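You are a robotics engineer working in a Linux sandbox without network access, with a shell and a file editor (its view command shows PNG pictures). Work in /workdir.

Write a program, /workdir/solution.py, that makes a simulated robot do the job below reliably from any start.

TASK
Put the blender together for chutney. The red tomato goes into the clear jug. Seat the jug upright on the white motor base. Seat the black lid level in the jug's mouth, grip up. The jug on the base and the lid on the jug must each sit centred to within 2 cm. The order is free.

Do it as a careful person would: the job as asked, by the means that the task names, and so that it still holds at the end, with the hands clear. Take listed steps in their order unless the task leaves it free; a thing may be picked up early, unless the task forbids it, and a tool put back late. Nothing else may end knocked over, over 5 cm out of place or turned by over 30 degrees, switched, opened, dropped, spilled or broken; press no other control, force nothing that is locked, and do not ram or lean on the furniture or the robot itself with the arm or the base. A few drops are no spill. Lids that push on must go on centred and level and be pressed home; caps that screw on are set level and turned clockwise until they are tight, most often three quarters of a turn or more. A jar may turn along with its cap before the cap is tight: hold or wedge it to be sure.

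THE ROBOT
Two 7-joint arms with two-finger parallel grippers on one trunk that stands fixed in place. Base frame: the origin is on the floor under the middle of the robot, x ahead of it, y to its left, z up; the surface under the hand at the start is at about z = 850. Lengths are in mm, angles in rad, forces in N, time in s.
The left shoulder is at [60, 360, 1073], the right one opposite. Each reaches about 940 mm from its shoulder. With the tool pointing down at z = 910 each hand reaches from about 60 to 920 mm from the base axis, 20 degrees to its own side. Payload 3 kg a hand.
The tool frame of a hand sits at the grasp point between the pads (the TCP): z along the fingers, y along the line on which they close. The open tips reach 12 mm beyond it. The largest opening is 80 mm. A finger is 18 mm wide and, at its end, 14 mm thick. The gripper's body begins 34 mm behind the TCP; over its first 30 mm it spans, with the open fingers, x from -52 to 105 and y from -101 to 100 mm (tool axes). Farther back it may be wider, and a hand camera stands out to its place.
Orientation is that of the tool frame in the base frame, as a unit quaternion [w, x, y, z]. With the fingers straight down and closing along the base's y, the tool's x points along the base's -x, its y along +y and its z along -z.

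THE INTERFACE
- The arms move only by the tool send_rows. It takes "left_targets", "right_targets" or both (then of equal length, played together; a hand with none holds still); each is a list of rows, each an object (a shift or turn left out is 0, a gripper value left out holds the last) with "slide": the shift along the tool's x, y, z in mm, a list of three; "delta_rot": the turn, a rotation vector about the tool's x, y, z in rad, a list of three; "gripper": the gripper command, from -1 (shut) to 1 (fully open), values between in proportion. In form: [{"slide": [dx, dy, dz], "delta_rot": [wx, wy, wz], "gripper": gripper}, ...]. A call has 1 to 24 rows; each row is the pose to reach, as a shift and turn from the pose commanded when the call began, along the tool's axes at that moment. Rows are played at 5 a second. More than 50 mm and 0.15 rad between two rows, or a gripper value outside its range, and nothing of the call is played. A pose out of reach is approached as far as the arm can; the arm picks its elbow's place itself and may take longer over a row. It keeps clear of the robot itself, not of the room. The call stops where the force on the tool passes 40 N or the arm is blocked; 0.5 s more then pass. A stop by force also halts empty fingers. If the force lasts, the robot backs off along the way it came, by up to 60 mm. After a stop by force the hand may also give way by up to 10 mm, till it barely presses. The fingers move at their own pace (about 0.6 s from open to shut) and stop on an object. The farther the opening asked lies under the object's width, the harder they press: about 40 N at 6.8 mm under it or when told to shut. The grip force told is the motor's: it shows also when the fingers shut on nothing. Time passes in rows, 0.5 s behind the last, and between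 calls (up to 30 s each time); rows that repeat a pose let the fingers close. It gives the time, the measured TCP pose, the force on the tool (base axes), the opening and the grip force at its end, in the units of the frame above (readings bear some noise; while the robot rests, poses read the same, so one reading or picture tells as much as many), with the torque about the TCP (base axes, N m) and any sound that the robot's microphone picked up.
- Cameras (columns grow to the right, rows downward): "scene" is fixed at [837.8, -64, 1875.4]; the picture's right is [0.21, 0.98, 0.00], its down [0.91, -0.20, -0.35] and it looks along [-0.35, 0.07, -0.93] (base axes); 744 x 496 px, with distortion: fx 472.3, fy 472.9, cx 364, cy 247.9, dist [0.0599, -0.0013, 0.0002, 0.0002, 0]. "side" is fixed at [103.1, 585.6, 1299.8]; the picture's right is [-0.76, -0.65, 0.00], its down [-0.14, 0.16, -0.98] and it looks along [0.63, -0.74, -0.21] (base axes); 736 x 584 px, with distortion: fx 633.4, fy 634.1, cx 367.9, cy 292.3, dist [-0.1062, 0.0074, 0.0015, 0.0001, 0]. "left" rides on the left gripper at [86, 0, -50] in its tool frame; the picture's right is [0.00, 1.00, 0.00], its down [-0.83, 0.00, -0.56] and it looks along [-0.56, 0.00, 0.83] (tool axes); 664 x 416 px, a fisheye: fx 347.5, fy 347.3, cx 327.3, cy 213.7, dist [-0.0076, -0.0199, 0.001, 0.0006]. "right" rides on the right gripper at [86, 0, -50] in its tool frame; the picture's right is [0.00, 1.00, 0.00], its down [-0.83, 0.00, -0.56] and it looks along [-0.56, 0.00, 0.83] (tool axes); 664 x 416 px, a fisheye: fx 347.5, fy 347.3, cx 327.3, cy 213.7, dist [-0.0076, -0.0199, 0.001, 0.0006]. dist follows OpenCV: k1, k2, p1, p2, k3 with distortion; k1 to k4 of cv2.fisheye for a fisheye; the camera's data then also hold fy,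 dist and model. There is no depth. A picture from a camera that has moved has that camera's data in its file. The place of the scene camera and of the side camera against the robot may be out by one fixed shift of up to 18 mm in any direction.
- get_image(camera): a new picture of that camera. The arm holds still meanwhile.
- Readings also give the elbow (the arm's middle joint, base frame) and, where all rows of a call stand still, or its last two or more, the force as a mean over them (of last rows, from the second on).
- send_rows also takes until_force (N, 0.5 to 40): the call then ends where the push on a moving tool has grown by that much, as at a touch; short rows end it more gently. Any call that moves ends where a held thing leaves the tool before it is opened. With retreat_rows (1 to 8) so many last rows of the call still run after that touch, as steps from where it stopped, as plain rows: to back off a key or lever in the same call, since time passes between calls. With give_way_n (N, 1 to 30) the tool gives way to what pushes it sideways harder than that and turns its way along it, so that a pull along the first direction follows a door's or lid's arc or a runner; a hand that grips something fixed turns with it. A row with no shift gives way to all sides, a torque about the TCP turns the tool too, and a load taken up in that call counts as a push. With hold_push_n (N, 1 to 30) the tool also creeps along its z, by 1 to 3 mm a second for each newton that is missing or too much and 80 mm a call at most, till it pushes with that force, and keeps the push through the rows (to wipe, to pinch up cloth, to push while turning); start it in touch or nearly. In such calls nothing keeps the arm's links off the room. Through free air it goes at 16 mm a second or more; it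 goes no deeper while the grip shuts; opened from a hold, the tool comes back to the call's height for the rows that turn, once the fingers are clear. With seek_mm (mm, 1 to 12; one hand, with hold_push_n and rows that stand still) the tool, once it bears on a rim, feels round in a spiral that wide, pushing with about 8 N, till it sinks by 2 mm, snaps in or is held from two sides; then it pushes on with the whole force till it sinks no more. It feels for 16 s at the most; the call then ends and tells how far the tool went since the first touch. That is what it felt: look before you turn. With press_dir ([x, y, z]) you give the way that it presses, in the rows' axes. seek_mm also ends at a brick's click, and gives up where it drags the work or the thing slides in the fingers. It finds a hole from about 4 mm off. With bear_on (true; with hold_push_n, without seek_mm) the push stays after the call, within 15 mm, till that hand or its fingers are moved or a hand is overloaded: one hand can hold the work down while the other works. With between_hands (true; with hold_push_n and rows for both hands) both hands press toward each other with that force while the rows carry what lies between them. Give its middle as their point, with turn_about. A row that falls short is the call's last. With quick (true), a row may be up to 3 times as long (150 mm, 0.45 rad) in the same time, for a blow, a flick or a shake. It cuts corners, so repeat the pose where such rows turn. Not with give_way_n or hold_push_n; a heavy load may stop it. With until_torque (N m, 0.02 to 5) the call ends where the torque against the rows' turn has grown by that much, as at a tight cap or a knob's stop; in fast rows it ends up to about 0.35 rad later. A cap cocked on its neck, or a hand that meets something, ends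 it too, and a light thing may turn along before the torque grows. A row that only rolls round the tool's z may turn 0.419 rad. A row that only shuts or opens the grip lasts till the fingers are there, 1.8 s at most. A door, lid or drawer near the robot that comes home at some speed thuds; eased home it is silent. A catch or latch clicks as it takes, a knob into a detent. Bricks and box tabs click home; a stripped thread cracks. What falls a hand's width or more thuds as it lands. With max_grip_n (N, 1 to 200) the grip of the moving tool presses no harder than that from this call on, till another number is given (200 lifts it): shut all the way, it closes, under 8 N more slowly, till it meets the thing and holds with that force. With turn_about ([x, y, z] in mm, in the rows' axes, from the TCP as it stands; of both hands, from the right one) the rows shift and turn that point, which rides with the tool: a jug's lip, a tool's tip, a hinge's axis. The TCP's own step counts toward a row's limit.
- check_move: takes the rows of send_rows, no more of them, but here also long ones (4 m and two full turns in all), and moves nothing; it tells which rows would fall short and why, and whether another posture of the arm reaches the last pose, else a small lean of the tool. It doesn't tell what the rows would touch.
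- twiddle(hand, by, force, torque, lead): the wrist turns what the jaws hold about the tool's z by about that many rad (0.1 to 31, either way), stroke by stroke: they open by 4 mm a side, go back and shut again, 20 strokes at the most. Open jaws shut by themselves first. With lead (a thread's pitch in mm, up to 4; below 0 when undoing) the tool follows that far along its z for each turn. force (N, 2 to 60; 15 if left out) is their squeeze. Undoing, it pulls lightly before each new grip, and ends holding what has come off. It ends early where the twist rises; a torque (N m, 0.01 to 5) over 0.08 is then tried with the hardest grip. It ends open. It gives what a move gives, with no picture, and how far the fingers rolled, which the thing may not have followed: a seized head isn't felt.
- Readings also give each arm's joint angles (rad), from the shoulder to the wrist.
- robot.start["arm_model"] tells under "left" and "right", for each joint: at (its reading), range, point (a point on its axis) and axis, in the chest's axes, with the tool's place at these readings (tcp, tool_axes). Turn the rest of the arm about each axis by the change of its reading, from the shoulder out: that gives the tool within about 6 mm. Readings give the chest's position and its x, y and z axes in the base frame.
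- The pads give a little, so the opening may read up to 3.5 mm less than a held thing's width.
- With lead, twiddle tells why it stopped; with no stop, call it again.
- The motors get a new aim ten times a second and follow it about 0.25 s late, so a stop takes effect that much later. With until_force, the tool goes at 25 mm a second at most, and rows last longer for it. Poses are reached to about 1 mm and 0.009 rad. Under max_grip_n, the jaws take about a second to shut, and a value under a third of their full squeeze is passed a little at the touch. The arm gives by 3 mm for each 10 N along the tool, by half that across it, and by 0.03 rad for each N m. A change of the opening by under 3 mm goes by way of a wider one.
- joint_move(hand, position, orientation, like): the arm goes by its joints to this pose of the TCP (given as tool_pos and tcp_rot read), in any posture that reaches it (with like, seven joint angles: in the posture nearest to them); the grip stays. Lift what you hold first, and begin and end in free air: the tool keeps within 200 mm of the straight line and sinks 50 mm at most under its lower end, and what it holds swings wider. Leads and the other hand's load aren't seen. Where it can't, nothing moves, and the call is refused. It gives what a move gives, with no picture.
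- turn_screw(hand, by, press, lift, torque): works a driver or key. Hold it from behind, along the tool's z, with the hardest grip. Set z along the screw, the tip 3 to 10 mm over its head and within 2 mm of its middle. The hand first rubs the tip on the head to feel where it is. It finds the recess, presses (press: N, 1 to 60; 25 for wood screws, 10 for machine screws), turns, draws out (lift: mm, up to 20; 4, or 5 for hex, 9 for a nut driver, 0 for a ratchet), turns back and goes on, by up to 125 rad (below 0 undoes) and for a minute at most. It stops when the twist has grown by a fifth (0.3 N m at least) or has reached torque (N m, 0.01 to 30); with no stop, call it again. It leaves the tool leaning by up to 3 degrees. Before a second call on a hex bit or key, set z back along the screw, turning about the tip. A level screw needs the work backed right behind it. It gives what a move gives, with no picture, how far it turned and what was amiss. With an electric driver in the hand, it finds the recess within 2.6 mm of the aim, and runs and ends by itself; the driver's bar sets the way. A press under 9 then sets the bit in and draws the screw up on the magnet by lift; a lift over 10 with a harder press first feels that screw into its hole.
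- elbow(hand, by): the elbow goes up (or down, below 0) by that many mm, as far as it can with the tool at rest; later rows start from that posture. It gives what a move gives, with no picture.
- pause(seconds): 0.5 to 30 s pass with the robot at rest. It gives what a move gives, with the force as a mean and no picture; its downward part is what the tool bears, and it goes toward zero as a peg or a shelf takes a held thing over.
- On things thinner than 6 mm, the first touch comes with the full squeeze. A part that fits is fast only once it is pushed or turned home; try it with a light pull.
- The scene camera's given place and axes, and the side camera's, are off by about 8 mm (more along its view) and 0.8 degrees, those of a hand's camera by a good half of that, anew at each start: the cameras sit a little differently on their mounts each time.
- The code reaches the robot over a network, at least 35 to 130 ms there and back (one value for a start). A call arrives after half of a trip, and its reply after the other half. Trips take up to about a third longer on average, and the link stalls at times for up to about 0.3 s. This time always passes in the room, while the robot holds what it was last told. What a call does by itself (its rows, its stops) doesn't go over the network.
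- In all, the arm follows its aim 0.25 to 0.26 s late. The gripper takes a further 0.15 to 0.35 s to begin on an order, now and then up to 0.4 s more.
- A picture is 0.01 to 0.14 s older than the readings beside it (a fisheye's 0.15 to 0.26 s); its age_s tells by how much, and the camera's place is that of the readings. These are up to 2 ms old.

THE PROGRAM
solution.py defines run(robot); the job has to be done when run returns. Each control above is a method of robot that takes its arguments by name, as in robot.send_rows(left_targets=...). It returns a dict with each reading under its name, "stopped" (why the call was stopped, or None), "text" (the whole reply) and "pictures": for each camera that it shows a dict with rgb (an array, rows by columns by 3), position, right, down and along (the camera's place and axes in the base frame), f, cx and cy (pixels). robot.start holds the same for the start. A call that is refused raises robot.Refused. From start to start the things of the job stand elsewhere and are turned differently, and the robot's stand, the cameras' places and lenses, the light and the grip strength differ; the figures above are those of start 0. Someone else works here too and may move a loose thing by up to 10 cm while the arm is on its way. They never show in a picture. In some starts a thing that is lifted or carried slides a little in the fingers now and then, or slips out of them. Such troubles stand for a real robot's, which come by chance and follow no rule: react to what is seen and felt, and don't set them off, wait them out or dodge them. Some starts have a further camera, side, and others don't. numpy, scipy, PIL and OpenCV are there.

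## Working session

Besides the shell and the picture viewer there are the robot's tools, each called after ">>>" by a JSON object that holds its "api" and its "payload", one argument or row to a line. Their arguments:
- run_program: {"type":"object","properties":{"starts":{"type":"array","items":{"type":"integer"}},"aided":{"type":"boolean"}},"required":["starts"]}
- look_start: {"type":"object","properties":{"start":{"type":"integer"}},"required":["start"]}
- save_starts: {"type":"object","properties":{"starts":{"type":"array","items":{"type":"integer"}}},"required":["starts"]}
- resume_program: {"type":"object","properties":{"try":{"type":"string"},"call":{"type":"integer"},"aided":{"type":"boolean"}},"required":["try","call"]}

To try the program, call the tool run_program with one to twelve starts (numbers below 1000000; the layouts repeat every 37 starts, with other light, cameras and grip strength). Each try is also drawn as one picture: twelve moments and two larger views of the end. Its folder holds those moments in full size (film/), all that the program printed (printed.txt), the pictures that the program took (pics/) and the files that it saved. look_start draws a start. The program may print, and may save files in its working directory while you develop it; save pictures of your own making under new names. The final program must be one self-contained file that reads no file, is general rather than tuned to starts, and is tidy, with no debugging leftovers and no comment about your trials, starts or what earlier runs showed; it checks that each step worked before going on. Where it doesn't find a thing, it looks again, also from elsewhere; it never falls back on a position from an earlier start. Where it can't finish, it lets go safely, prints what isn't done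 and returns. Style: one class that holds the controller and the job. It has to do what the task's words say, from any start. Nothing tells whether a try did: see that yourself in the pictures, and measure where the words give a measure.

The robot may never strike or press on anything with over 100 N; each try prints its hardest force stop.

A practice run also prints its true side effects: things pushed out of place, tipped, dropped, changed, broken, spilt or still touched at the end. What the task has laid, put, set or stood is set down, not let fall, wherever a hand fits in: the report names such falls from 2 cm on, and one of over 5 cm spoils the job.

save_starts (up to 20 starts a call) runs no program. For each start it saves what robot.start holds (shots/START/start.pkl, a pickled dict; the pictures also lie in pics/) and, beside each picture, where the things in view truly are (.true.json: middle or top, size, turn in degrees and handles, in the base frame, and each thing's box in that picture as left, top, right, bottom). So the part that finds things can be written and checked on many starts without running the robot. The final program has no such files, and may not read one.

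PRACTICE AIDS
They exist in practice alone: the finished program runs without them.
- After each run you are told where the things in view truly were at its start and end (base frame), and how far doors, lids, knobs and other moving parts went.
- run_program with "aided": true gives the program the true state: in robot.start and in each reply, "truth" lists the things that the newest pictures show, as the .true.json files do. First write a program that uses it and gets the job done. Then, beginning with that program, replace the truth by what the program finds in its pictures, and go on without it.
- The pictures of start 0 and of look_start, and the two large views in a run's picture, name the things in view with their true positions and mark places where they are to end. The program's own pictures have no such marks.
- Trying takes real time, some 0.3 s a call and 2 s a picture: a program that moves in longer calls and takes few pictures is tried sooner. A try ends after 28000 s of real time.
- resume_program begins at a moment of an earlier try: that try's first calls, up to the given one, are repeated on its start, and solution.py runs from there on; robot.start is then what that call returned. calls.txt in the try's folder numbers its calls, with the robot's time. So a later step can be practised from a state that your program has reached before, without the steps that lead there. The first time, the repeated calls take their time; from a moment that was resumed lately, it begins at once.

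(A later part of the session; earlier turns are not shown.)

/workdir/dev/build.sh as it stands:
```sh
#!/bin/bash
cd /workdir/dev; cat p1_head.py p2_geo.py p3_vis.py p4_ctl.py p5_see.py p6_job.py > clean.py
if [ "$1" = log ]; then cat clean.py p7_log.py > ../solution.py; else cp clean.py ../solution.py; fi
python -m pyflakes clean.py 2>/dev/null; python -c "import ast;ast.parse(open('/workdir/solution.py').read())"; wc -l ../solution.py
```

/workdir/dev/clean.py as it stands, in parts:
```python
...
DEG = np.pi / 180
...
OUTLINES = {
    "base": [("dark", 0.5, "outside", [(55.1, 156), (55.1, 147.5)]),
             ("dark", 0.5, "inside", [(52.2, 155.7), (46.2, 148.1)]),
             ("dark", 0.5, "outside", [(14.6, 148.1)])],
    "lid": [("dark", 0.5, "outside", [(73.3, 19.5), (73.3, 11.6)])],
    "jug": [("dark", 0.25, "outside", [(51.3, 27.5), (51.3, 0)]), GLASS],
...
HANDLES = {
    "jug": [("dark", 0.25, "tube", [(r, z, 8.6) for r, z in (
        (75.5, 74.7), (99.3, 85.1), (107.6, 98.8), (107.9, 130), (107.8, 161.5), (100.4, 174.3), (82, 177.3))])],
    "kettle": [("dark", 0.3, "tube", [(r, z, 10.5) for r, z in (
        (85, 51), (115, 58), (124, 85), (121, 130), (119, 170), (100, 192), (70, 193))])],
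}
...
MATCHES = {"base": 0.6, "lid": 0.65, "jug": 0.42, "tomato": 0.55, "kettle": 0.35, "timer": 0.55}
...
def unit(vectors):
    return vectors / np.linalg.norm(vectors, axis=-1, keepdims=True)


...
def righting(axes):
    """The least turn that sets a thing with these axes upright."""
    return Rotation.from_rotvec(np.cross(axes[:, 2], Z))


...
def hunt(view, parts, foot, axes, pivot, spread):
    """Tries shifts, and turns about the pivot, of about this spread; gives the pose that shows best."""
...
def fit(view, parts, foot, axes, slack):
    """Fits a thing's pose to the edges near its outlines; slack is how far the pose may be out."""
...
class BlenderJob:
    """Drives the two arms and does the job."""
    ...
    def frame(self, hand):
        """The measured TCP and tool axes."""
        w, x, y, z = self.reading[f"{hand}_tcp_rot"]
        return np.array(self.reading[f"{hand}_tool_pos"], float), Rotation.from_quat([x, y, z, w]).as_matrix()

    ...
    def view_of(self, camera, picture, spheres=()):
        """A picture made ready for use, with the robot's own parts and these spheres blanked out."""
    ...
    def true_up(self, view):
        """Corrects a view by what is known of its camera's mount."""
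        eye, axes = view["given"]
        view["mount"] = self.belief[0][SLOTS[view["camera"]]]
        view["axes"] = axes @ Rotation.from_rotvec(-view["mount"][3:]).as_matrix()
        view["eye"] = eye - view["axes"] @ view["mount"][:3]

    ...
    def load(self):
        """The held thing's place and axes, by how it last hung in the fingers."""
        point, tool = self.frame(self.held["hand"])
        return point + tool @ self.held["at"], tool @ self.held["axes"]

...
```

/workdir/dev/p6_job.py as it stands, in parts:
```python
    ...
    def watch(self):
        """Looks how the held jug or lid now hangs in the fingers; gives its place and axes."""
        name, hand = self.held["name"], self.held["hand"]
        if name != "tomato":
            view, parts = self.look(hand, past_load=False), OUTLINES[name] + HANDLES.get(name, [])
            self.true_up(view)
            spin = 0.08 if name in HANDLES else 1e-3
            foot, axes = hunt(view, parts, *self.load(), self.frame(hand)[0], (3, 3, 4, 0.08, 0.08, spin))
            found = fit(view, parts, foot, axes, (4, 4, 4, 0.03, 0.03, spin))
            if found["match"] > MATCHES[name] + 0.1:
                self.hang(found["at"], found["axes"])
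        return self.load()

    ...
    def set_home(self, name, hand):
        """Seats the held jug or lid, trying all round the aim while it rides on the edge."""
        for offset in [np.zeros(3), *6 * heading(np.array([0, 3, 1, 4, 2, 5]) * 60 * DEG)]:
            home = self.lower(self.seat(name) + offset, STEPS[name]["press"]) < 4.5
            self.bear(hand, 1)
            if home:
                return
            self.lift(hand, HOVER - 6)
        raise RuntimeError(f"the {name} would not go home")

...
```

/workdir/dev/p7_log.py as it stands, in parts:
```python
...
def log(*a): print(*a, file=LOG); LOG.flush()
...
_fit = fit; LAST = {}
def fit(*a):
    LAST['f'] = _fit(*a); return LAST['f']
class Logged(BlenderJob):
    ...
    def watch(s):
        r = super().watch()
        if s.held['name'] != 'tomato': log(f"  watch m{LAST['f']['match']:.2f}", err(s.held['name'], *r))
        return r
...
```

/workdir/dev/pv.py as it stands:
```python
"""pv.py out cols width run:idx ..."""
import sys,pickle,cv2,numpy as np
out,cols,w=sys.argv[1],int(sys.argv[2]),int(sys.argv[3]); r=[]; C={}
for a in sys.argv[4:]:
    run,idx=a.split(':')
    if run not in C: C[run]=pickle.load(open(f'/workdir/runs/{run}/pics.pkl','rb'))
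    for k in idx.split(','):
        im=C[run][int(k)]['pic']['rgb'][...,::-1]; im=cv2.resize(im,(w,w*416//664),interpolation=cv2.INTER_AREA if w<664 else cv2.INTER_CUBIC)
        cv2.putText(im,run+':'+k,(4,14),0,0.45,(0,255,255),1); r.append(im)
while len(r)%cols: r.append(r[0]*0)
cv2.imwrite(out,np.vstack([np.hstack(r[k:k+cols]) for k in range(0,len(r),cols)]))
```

View /workdir/viz/m.png

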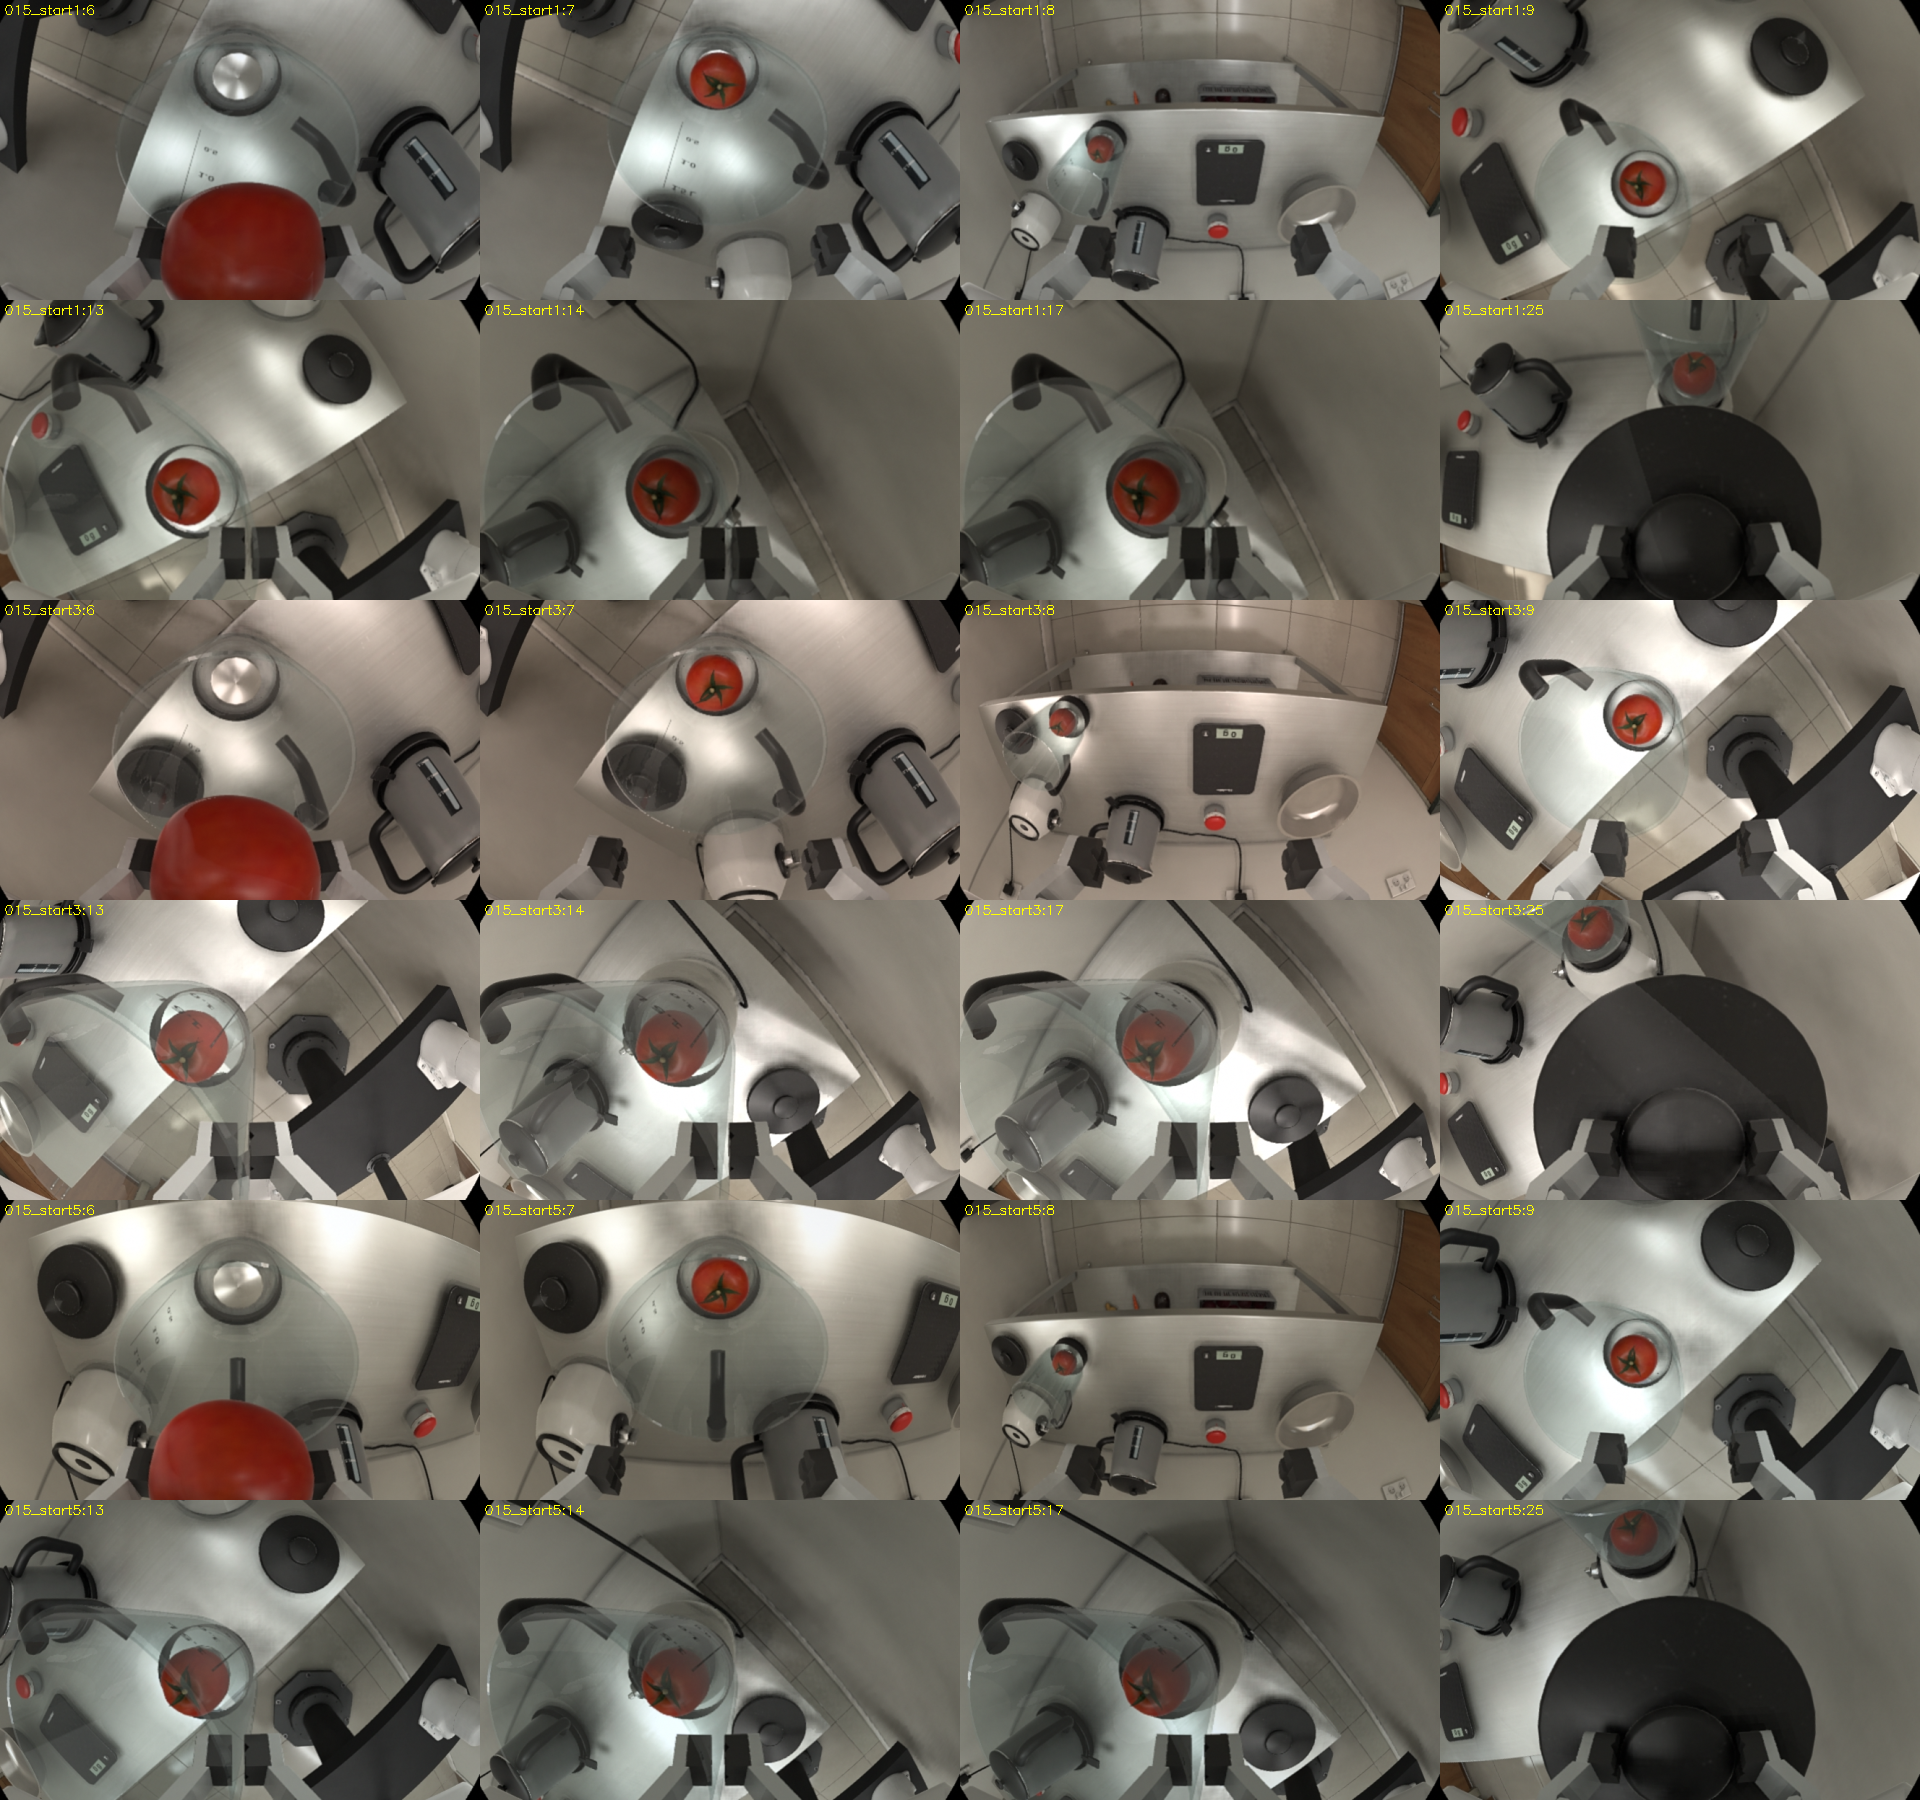

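```bash
cd /workdir/dev; cat > rp.py <<'E'
import sys,pickle,glob,re
from clean import *
np.set_printoptions(suppress=True,linewidth=200,precision=1)
class R: pass
S=pickle.load(open('/workdir/shots/0/start.pkl','rb'))
def job(p):
    r=R(); r.start=S; j=J0
    j.reading=p['read']; j.belief=p['belief']; j.held=p['held'] and dict(p['held']); j.things={k:dict(v) for k,v in p['things'].items()}; return j
r=R(); r.start=S; J0=BlenderJob(r)
def truth_of(T,name):
    if name=='jug':
        a,b=np.array(T['blender jug_top']['top']),np.array(T["blender jug's rim_top"]['top']); u=unit(b-a); return a-22*u,u
    if name=='lid': return np.array(T['blender lid']['centre'])-19*Z,T['blender lid']['tilt']
def watches(d):
    L=open(d+'/log.txt').read().split('\n'); P=pickle.load(open(d+'/pics.pkl','rb'))
    for a,b in zip(L,L[1:]):
        if b.startswith('  watch') and ' pic ' in a: k=int(a.split()[2]); yield k,P[k]
E
cat > t21.py <<'E'
from rp import *
for d in sorted(sum([glob.glob(f'/workdir/runs/{a}*') for a in sys.argv[1:]],[])):
    for k,p in watches(d):
        j=job(p); name,hand=j.held['name'],j.held['hand']; v=j.view_of(hand,p['pic']); j.true_up(v); parts=OUTLINES[name]+HANDLES.get(name,[])
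        spin=0.08 if name in HANDLES else 1e-3; tf,tu=truth_of(p['truth'],name)
        def e(at,ax): return f"{np.linalg.norm(at-tf):4.1f} "+(f"{np.linalg.norm(ax[:,2]-tu)/DEG:4.1f}" if name=='jug' else f"{righting(ax).magnitude()/DEG-tu:4.1f}")
        a=fit(v,parts,*j.load(),(4,4,4,.03,.03,spin)); b=fit(v,parts,*hunt(v,parts,*j.load(),j.frame(hand)[0],(3,3,4,.08,.08,spin)),(4,4,4,.03,.03,spin))
        print(d[-10:],k,name,'pred',e(*j.load()),'| stay',e(a['at'],a['axes']),f"m{a['match']:.2f}",'| hunt',e(b['at'],b['axes']),f"m{b['match']:.2f}")
E
export OMP_NUM_THREADS=1; python t21.py 017_start4 017_start9 017_start8 017_start6; python pv.py ../viz/m2.png 3 600 017_start4:22,24,27 017_start9:16,17,20
```

```text
017_start4 10 jug pred 11.3  2.6 | stay 11.1  2.4 m0.21 | hunt  1.0  0.9 m0.84
017_start4 11 jug pred  2.4  1.1 | stay  1.1  0.7 m0.83 | hunt  1.1  0.6 m0.83
017_start4 13 jug pred  3.2  1.4 | stay  1.0  0.9 m0.78 | hunt  1.0  0.9 m0.78
017_start4 14 jug pred  1.0  0.5 | stay  0.9  0.5 m0.78 | hunt  0.9  0.5 m0.78
017_start4 15 jug pred  0.7  0.7 | stay  0.4  0.6 m0.78 | hunt  0.5  0.7 m0.78
017_start4 16 jug pred  1.5  0.4 | stay  0.6  0.6 m0.77 | hunt  0.6  0.8 m0.76
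017_start4 22 lid pred  0.8  0.0 | stay  0.8  0.2 m0.97 | hunt  0.8  0.3 m0.97
017_start4 23 lid pred  0.7  0.3 | stay  1.2  0.3 m0.92 | hunt  0.9  0.9 m0.87
017_start4 24 lid pred  0.8 -0.7 | stay  0.9 -0.5 m0.90 | hunt  1.1  3.8 m0.86
017_start4 25 lid pred  2.3 -5.7 | stay  2.2 -5.4 m0.90 | hunt  2.3 -4.9 m0.85
017_start4 26 lid pred  3.1 -6.8 | stay  3.1 -6.5 m0.85 | hunt  3.1 -5.8 m0.84
017_start4 27 lid pred  3.9  1.9 | stay  0.4  1.0 m0.91 | hunt  1.4  9.4 m0.79
017_start6 10 jug pred  7.1  1.3 | stay  1.9  2.0 m0.57 | hunt  2.1  0.2 m0.78
017_start6 11 jug pred  1.7  0.8 | stay  1.3  0.6 m0.82 | hunt  1.4  0.6 m0.80
017_start6 13 jug pred  1.0  0.6 | stay  1.7  0.3 m0.75 | hunt  1.6  0.4 m0.75
017_start6 14 jug pred  1.5  0.5 | stay  1.3  0.3 m0.74 | hunt  1.3  0.4 m0.74
017_start6 15 jug pred  0.9  0.3 | stay  1.5  0.3 m0.75 | hunt  1.5  0.2 m0.75
017_start6 16 jug pred  1.8  0.2 | stay  2.0  0.2 m0.75 | hunt  1.9  0.1 m0.75
017_start6 17 jug pred  2.8  0.3 | stay  1.8  0.2 m0.74 | hunt  1.7  0.2 m0.74
017_start6 23 lid pred  0.6  0.1 | stay  1.1  0.3 m1.00 | hunt  1.1  0.3 m1.00
017_start6 24 lid pred  0.8  0.2 | stay  1.5  0.2 m0.91 | hunt  2.3  2.2 m0.95
017_start6 25 lid pred  3.6 -1.9 | stay  3.0 -0.7 m0.94 | hunt  3.0 -0.4 m0.94
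017_start6 26 lid pred  2.4 -1.0 | stay  1.8 -0.1 m0.95 | hunt  2.0  0.1 m0.95
017_start6 27 lid pred  2.3 -1.5 | stay  2.2 -1.2 m0.94 | hunt  2.6 -1.5 m0.94
017_start6 28 lid pred  2.4  1.4 | stay  1.7  0.5 m0.91 | hunt  2.3  2.7 m0.94
017_start8 10 jug pred  9.6  2.5 | stay  9.2  2.1 m0.17 | hunt  1.6  1.4 m0.63
017_start8 11 jug pred  3.7  2.1 | stay  1.1  1.0 m0.58 | hunt  1.2  1.4 m0.62
017_start8 12 jug pred  2.5  1.4 | stay  0.9  0.8 m0.61 | hunt  0.9  1.0 m0.63
017_start8 13 jug pred  1.2  1.0 | stay  1.2  0.6 m0.61 | hunt  1.3  1.2 m0.64
017_start8 16 jug pred  8.1  3.1 | stay  3.2  1.7 m0.45 | hunt  1.2  1.3 m0.59
017_start8 17 jug pred  1.0  1.2 | stay  0.6  0.8 m0.52 | hunt  9.3  5.0 m0.43
017_start8 18 jug pred  0.6  1.0 | stay  0.6  0.7 m0.50 | hunt  4.1  2.8 m0.51
017_start8 28 lid pred  1.9  0.0 | stay  0.2  0.5 m0.97 | hunt  0.2  0.3 m0.97
017_start8 29 lid pred  1.0  0.3 | stay  1.2  0.6 m0.97 | hunt  1.2  0.6 m0.97
017_start8 30 lid pred  1.2 -0.7 | stay  1.4 -0.7 m0.97 | hunt  1.4 -0.7 m0.97
017_start8 31 lid pred  1.1 -0.7 | stay  1.2 -0.6 m0.96 | hunt  1.3 -0.3 m0.96
017_start8 32 lid pred  1.0 -0.7 | stay  1.0 -0.7 m0.94 | hunt  0.9 -0.6 m0.95
017_start8 33 lid pred  1.6 -0.6 | stay  1.4 -0.4 m0.94 | hunt  1.4  0.3 m0.95
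017_start8 34 lid pred  0.8 -0.8 | stay  0.6 -0.7 m0.96 | hunt  0.7 -0.4 m0.96
017_start8 35 lid pred  0.3  0.7 | stay  0.4  0.5 m0.91 | hunt  0.2  0.8 m0.92
017_start9 10 jug pred 26.8  7.0 | stay 26.3  7.1 m0.23 | hunt  0.9  0.3 m0.84
017_start9 11 jug pred  0.7  0.5 | stay  1.2  0.7 m0.86 | hunt  1.1  0.5 m0.86
017_start9 12 jug pred  1.4  0.6 | stay  1.5  0.8 m0.88 | hunt  1.4  0.7 m0.88
017_start9 14 jug pred  1.0  0.7 | stay  0.8  0.2 m0.77 | hunt 12.2  2.4 m0.56
017_start9 15 jug pred 11.6  2.7 | stay  0.9  1.3 m0.77 | hunt  0.7  1.3 m0.78
017_start9 16 jug pred  1.7  1.2 | stay  0.8  0.5 m0.76 | hunt  1.1  0.7 m0.74
017_start9 17 jug pred  0.6  0.8 | stay  0.7  0.4 m0.79 | hunt  8.8  2.1 m0.57
017_start9 18 jug pred 10.3  1.4 | stay  1.3  0.9 m0.79 | hunt  1.2  1.1 m0.78
017_start9 19 jug pred  1.8  1.5 | stay  0.3  0.7 m0.79 | hunt  0.2  0.4 m0.80
017_start9 20 jug pred  1.2  0.5 | stay  0.5  0.5 m0.78 | hunt  0.6  0.2 m0.79
017_start9 21 jug pred  1.1  0.3 | stay  0.7  0.4 m0.77 | hunt  0.7  0.3 m0.77
017_start9 22 jug pred  0.8  0.2 | stay  1.0  0.3 m0.78 | hunt  1.1  0.3 m0.77
017_start9 23 jug pred  1.0  0.2 | stay  0.8  0.1 m0.79 | hunt  0.8  0.1 m0.79
017_start9 24 jug pred  0.6  0.6 | stay  0.5  0.4 m0.76 | hunt  0.4  0.3 m0.77
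017_start9 25 jug pred  3.9  0.9 | stay  0.5  0.1 m0.76 | hunt  0.3  0.1 m0.77
017_start9 31 lid pred  1.1  0.1 | stay  0.5  0.2 m0.98 | hunt  0.7  0.7 m0.98
017_start9 32 lid pred  1.4  0.7 | stay  1.8  0.4 m0.97 | hunt  2.4  4.3 m0.82
017_start9 33 lid pred  1.9 -3.6 | stay  2.1 -3.7 m0.76 | hunt  0.7  0.9 m0.90
017_start9 34 lid pred  1.3 -2.7 | stay  1.4 -2.1 m0.91 | hunt  1.9  1.3 m0.78
017_start9 35 lid pred  1.8 -3.6 | stay  2.0 -3.5 m0.77 | hunt  0.5  0.9 m0.92
017_start9 36 lid pred  2.3 -0.2 | stay  1.2 -0.8 m0.96 | hunt  0.7  2.5 m0.96
```

View /workdir/viz/m2.png

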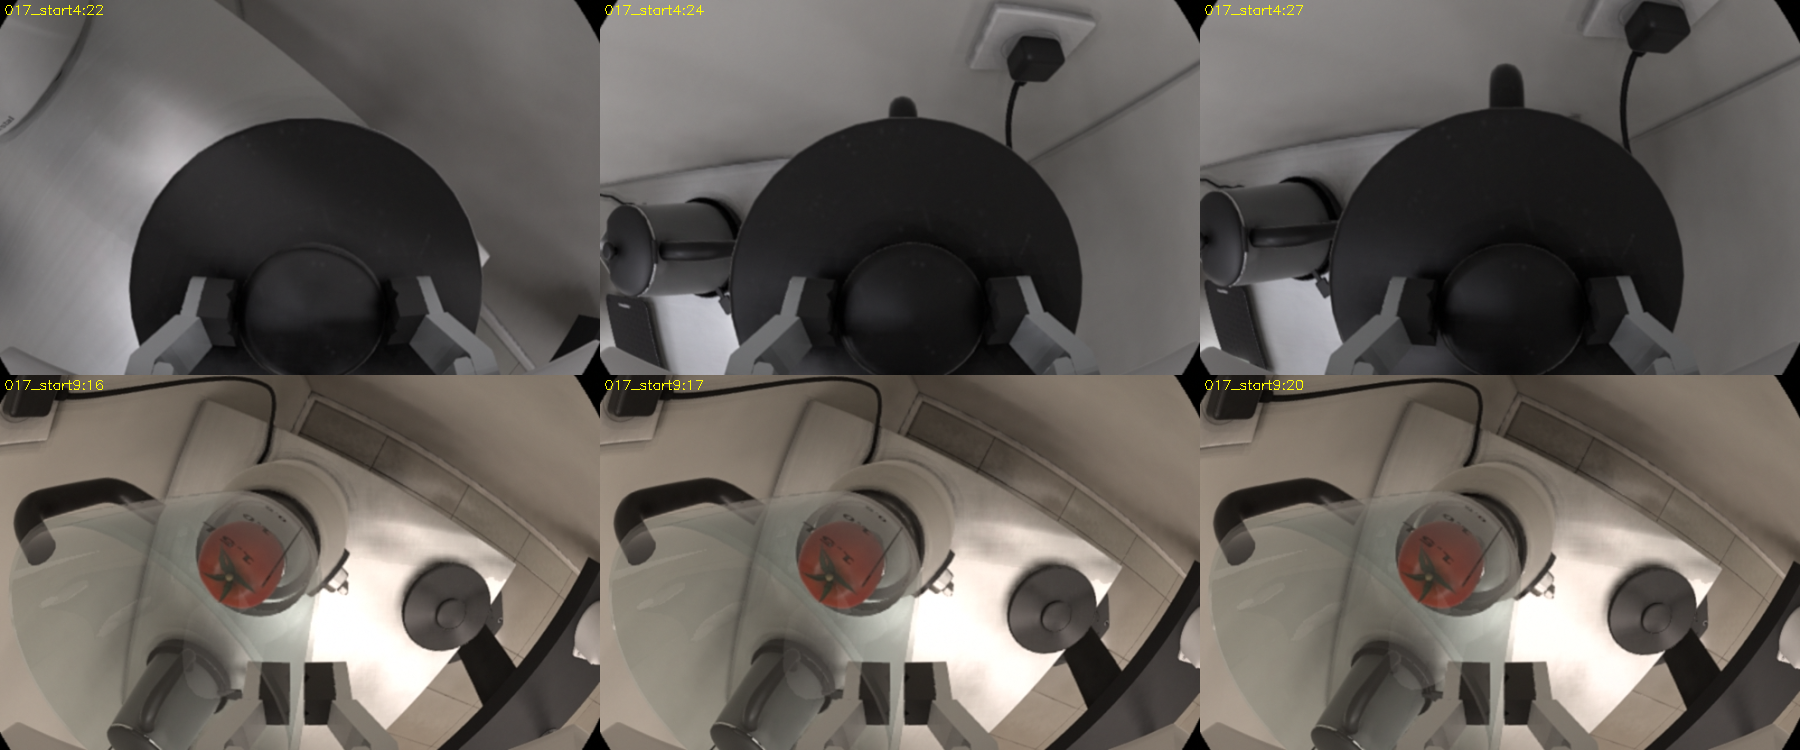

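```bash
cd /workdir/dev; cat > sub.py <<'E'
def sub(f,a,b):
    f='/workdir/dev/'+f; s=open(f).read(); assert s.count(a)==1,(f,a,s.count(a)); open(f,'w').write(s.replace(a,b))
E
python - <<'E'
from sub import sub
sub('p6_job.py','''            foot, axes = hunt(view, parts, *self.load(), self.frame(hand)[0], (3, 3, 4, 0.08, 0.08, spin))
            found = fit(view, parts, foot, axes, (4, 4, 4, 0.03, 0.03, spin))
            if found["match"] > MATCHES[name] + 0.1:
''','''            hunted = hunt(view, parts, *self.load(), self.frame(hand)[0], (3, 3, 4, 0.08, 0.08, spin))
            stayed, slid = (fit(view, parts, *pose, (4, 4, 4, 0.03, 0.03, spin)) for pose in (self.load(), hunted))
            found = slid if slid["match"] > stayed["match"] + 0.06 else stayed
            if found["match"] > MATCHES[name] + 0.05:
''')
sub('p6_job.py','''[np.zeros(3), *6 * heading''','''[*np.zeros((2, 3)), *6 * heading''')
sub('p7_log.py','''    LAST['f'] = _fit(*a); return LAST['f']''','''    LAST['g'] = LAST.get('f'); LAST['f'] = _fit(*a); return LAST['f']''')
sub('p7_log.py','''log(f"  watch m{LAST['f']['match']:.2f}", ''','''log(f"  watch m{max(LAST['f']['match'], LAST['g']['match']):.2f} (stay {LAST['g']['match']:.2f})", ''')
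E
./build.sh log
```

```text
1157 ../solution.py
```

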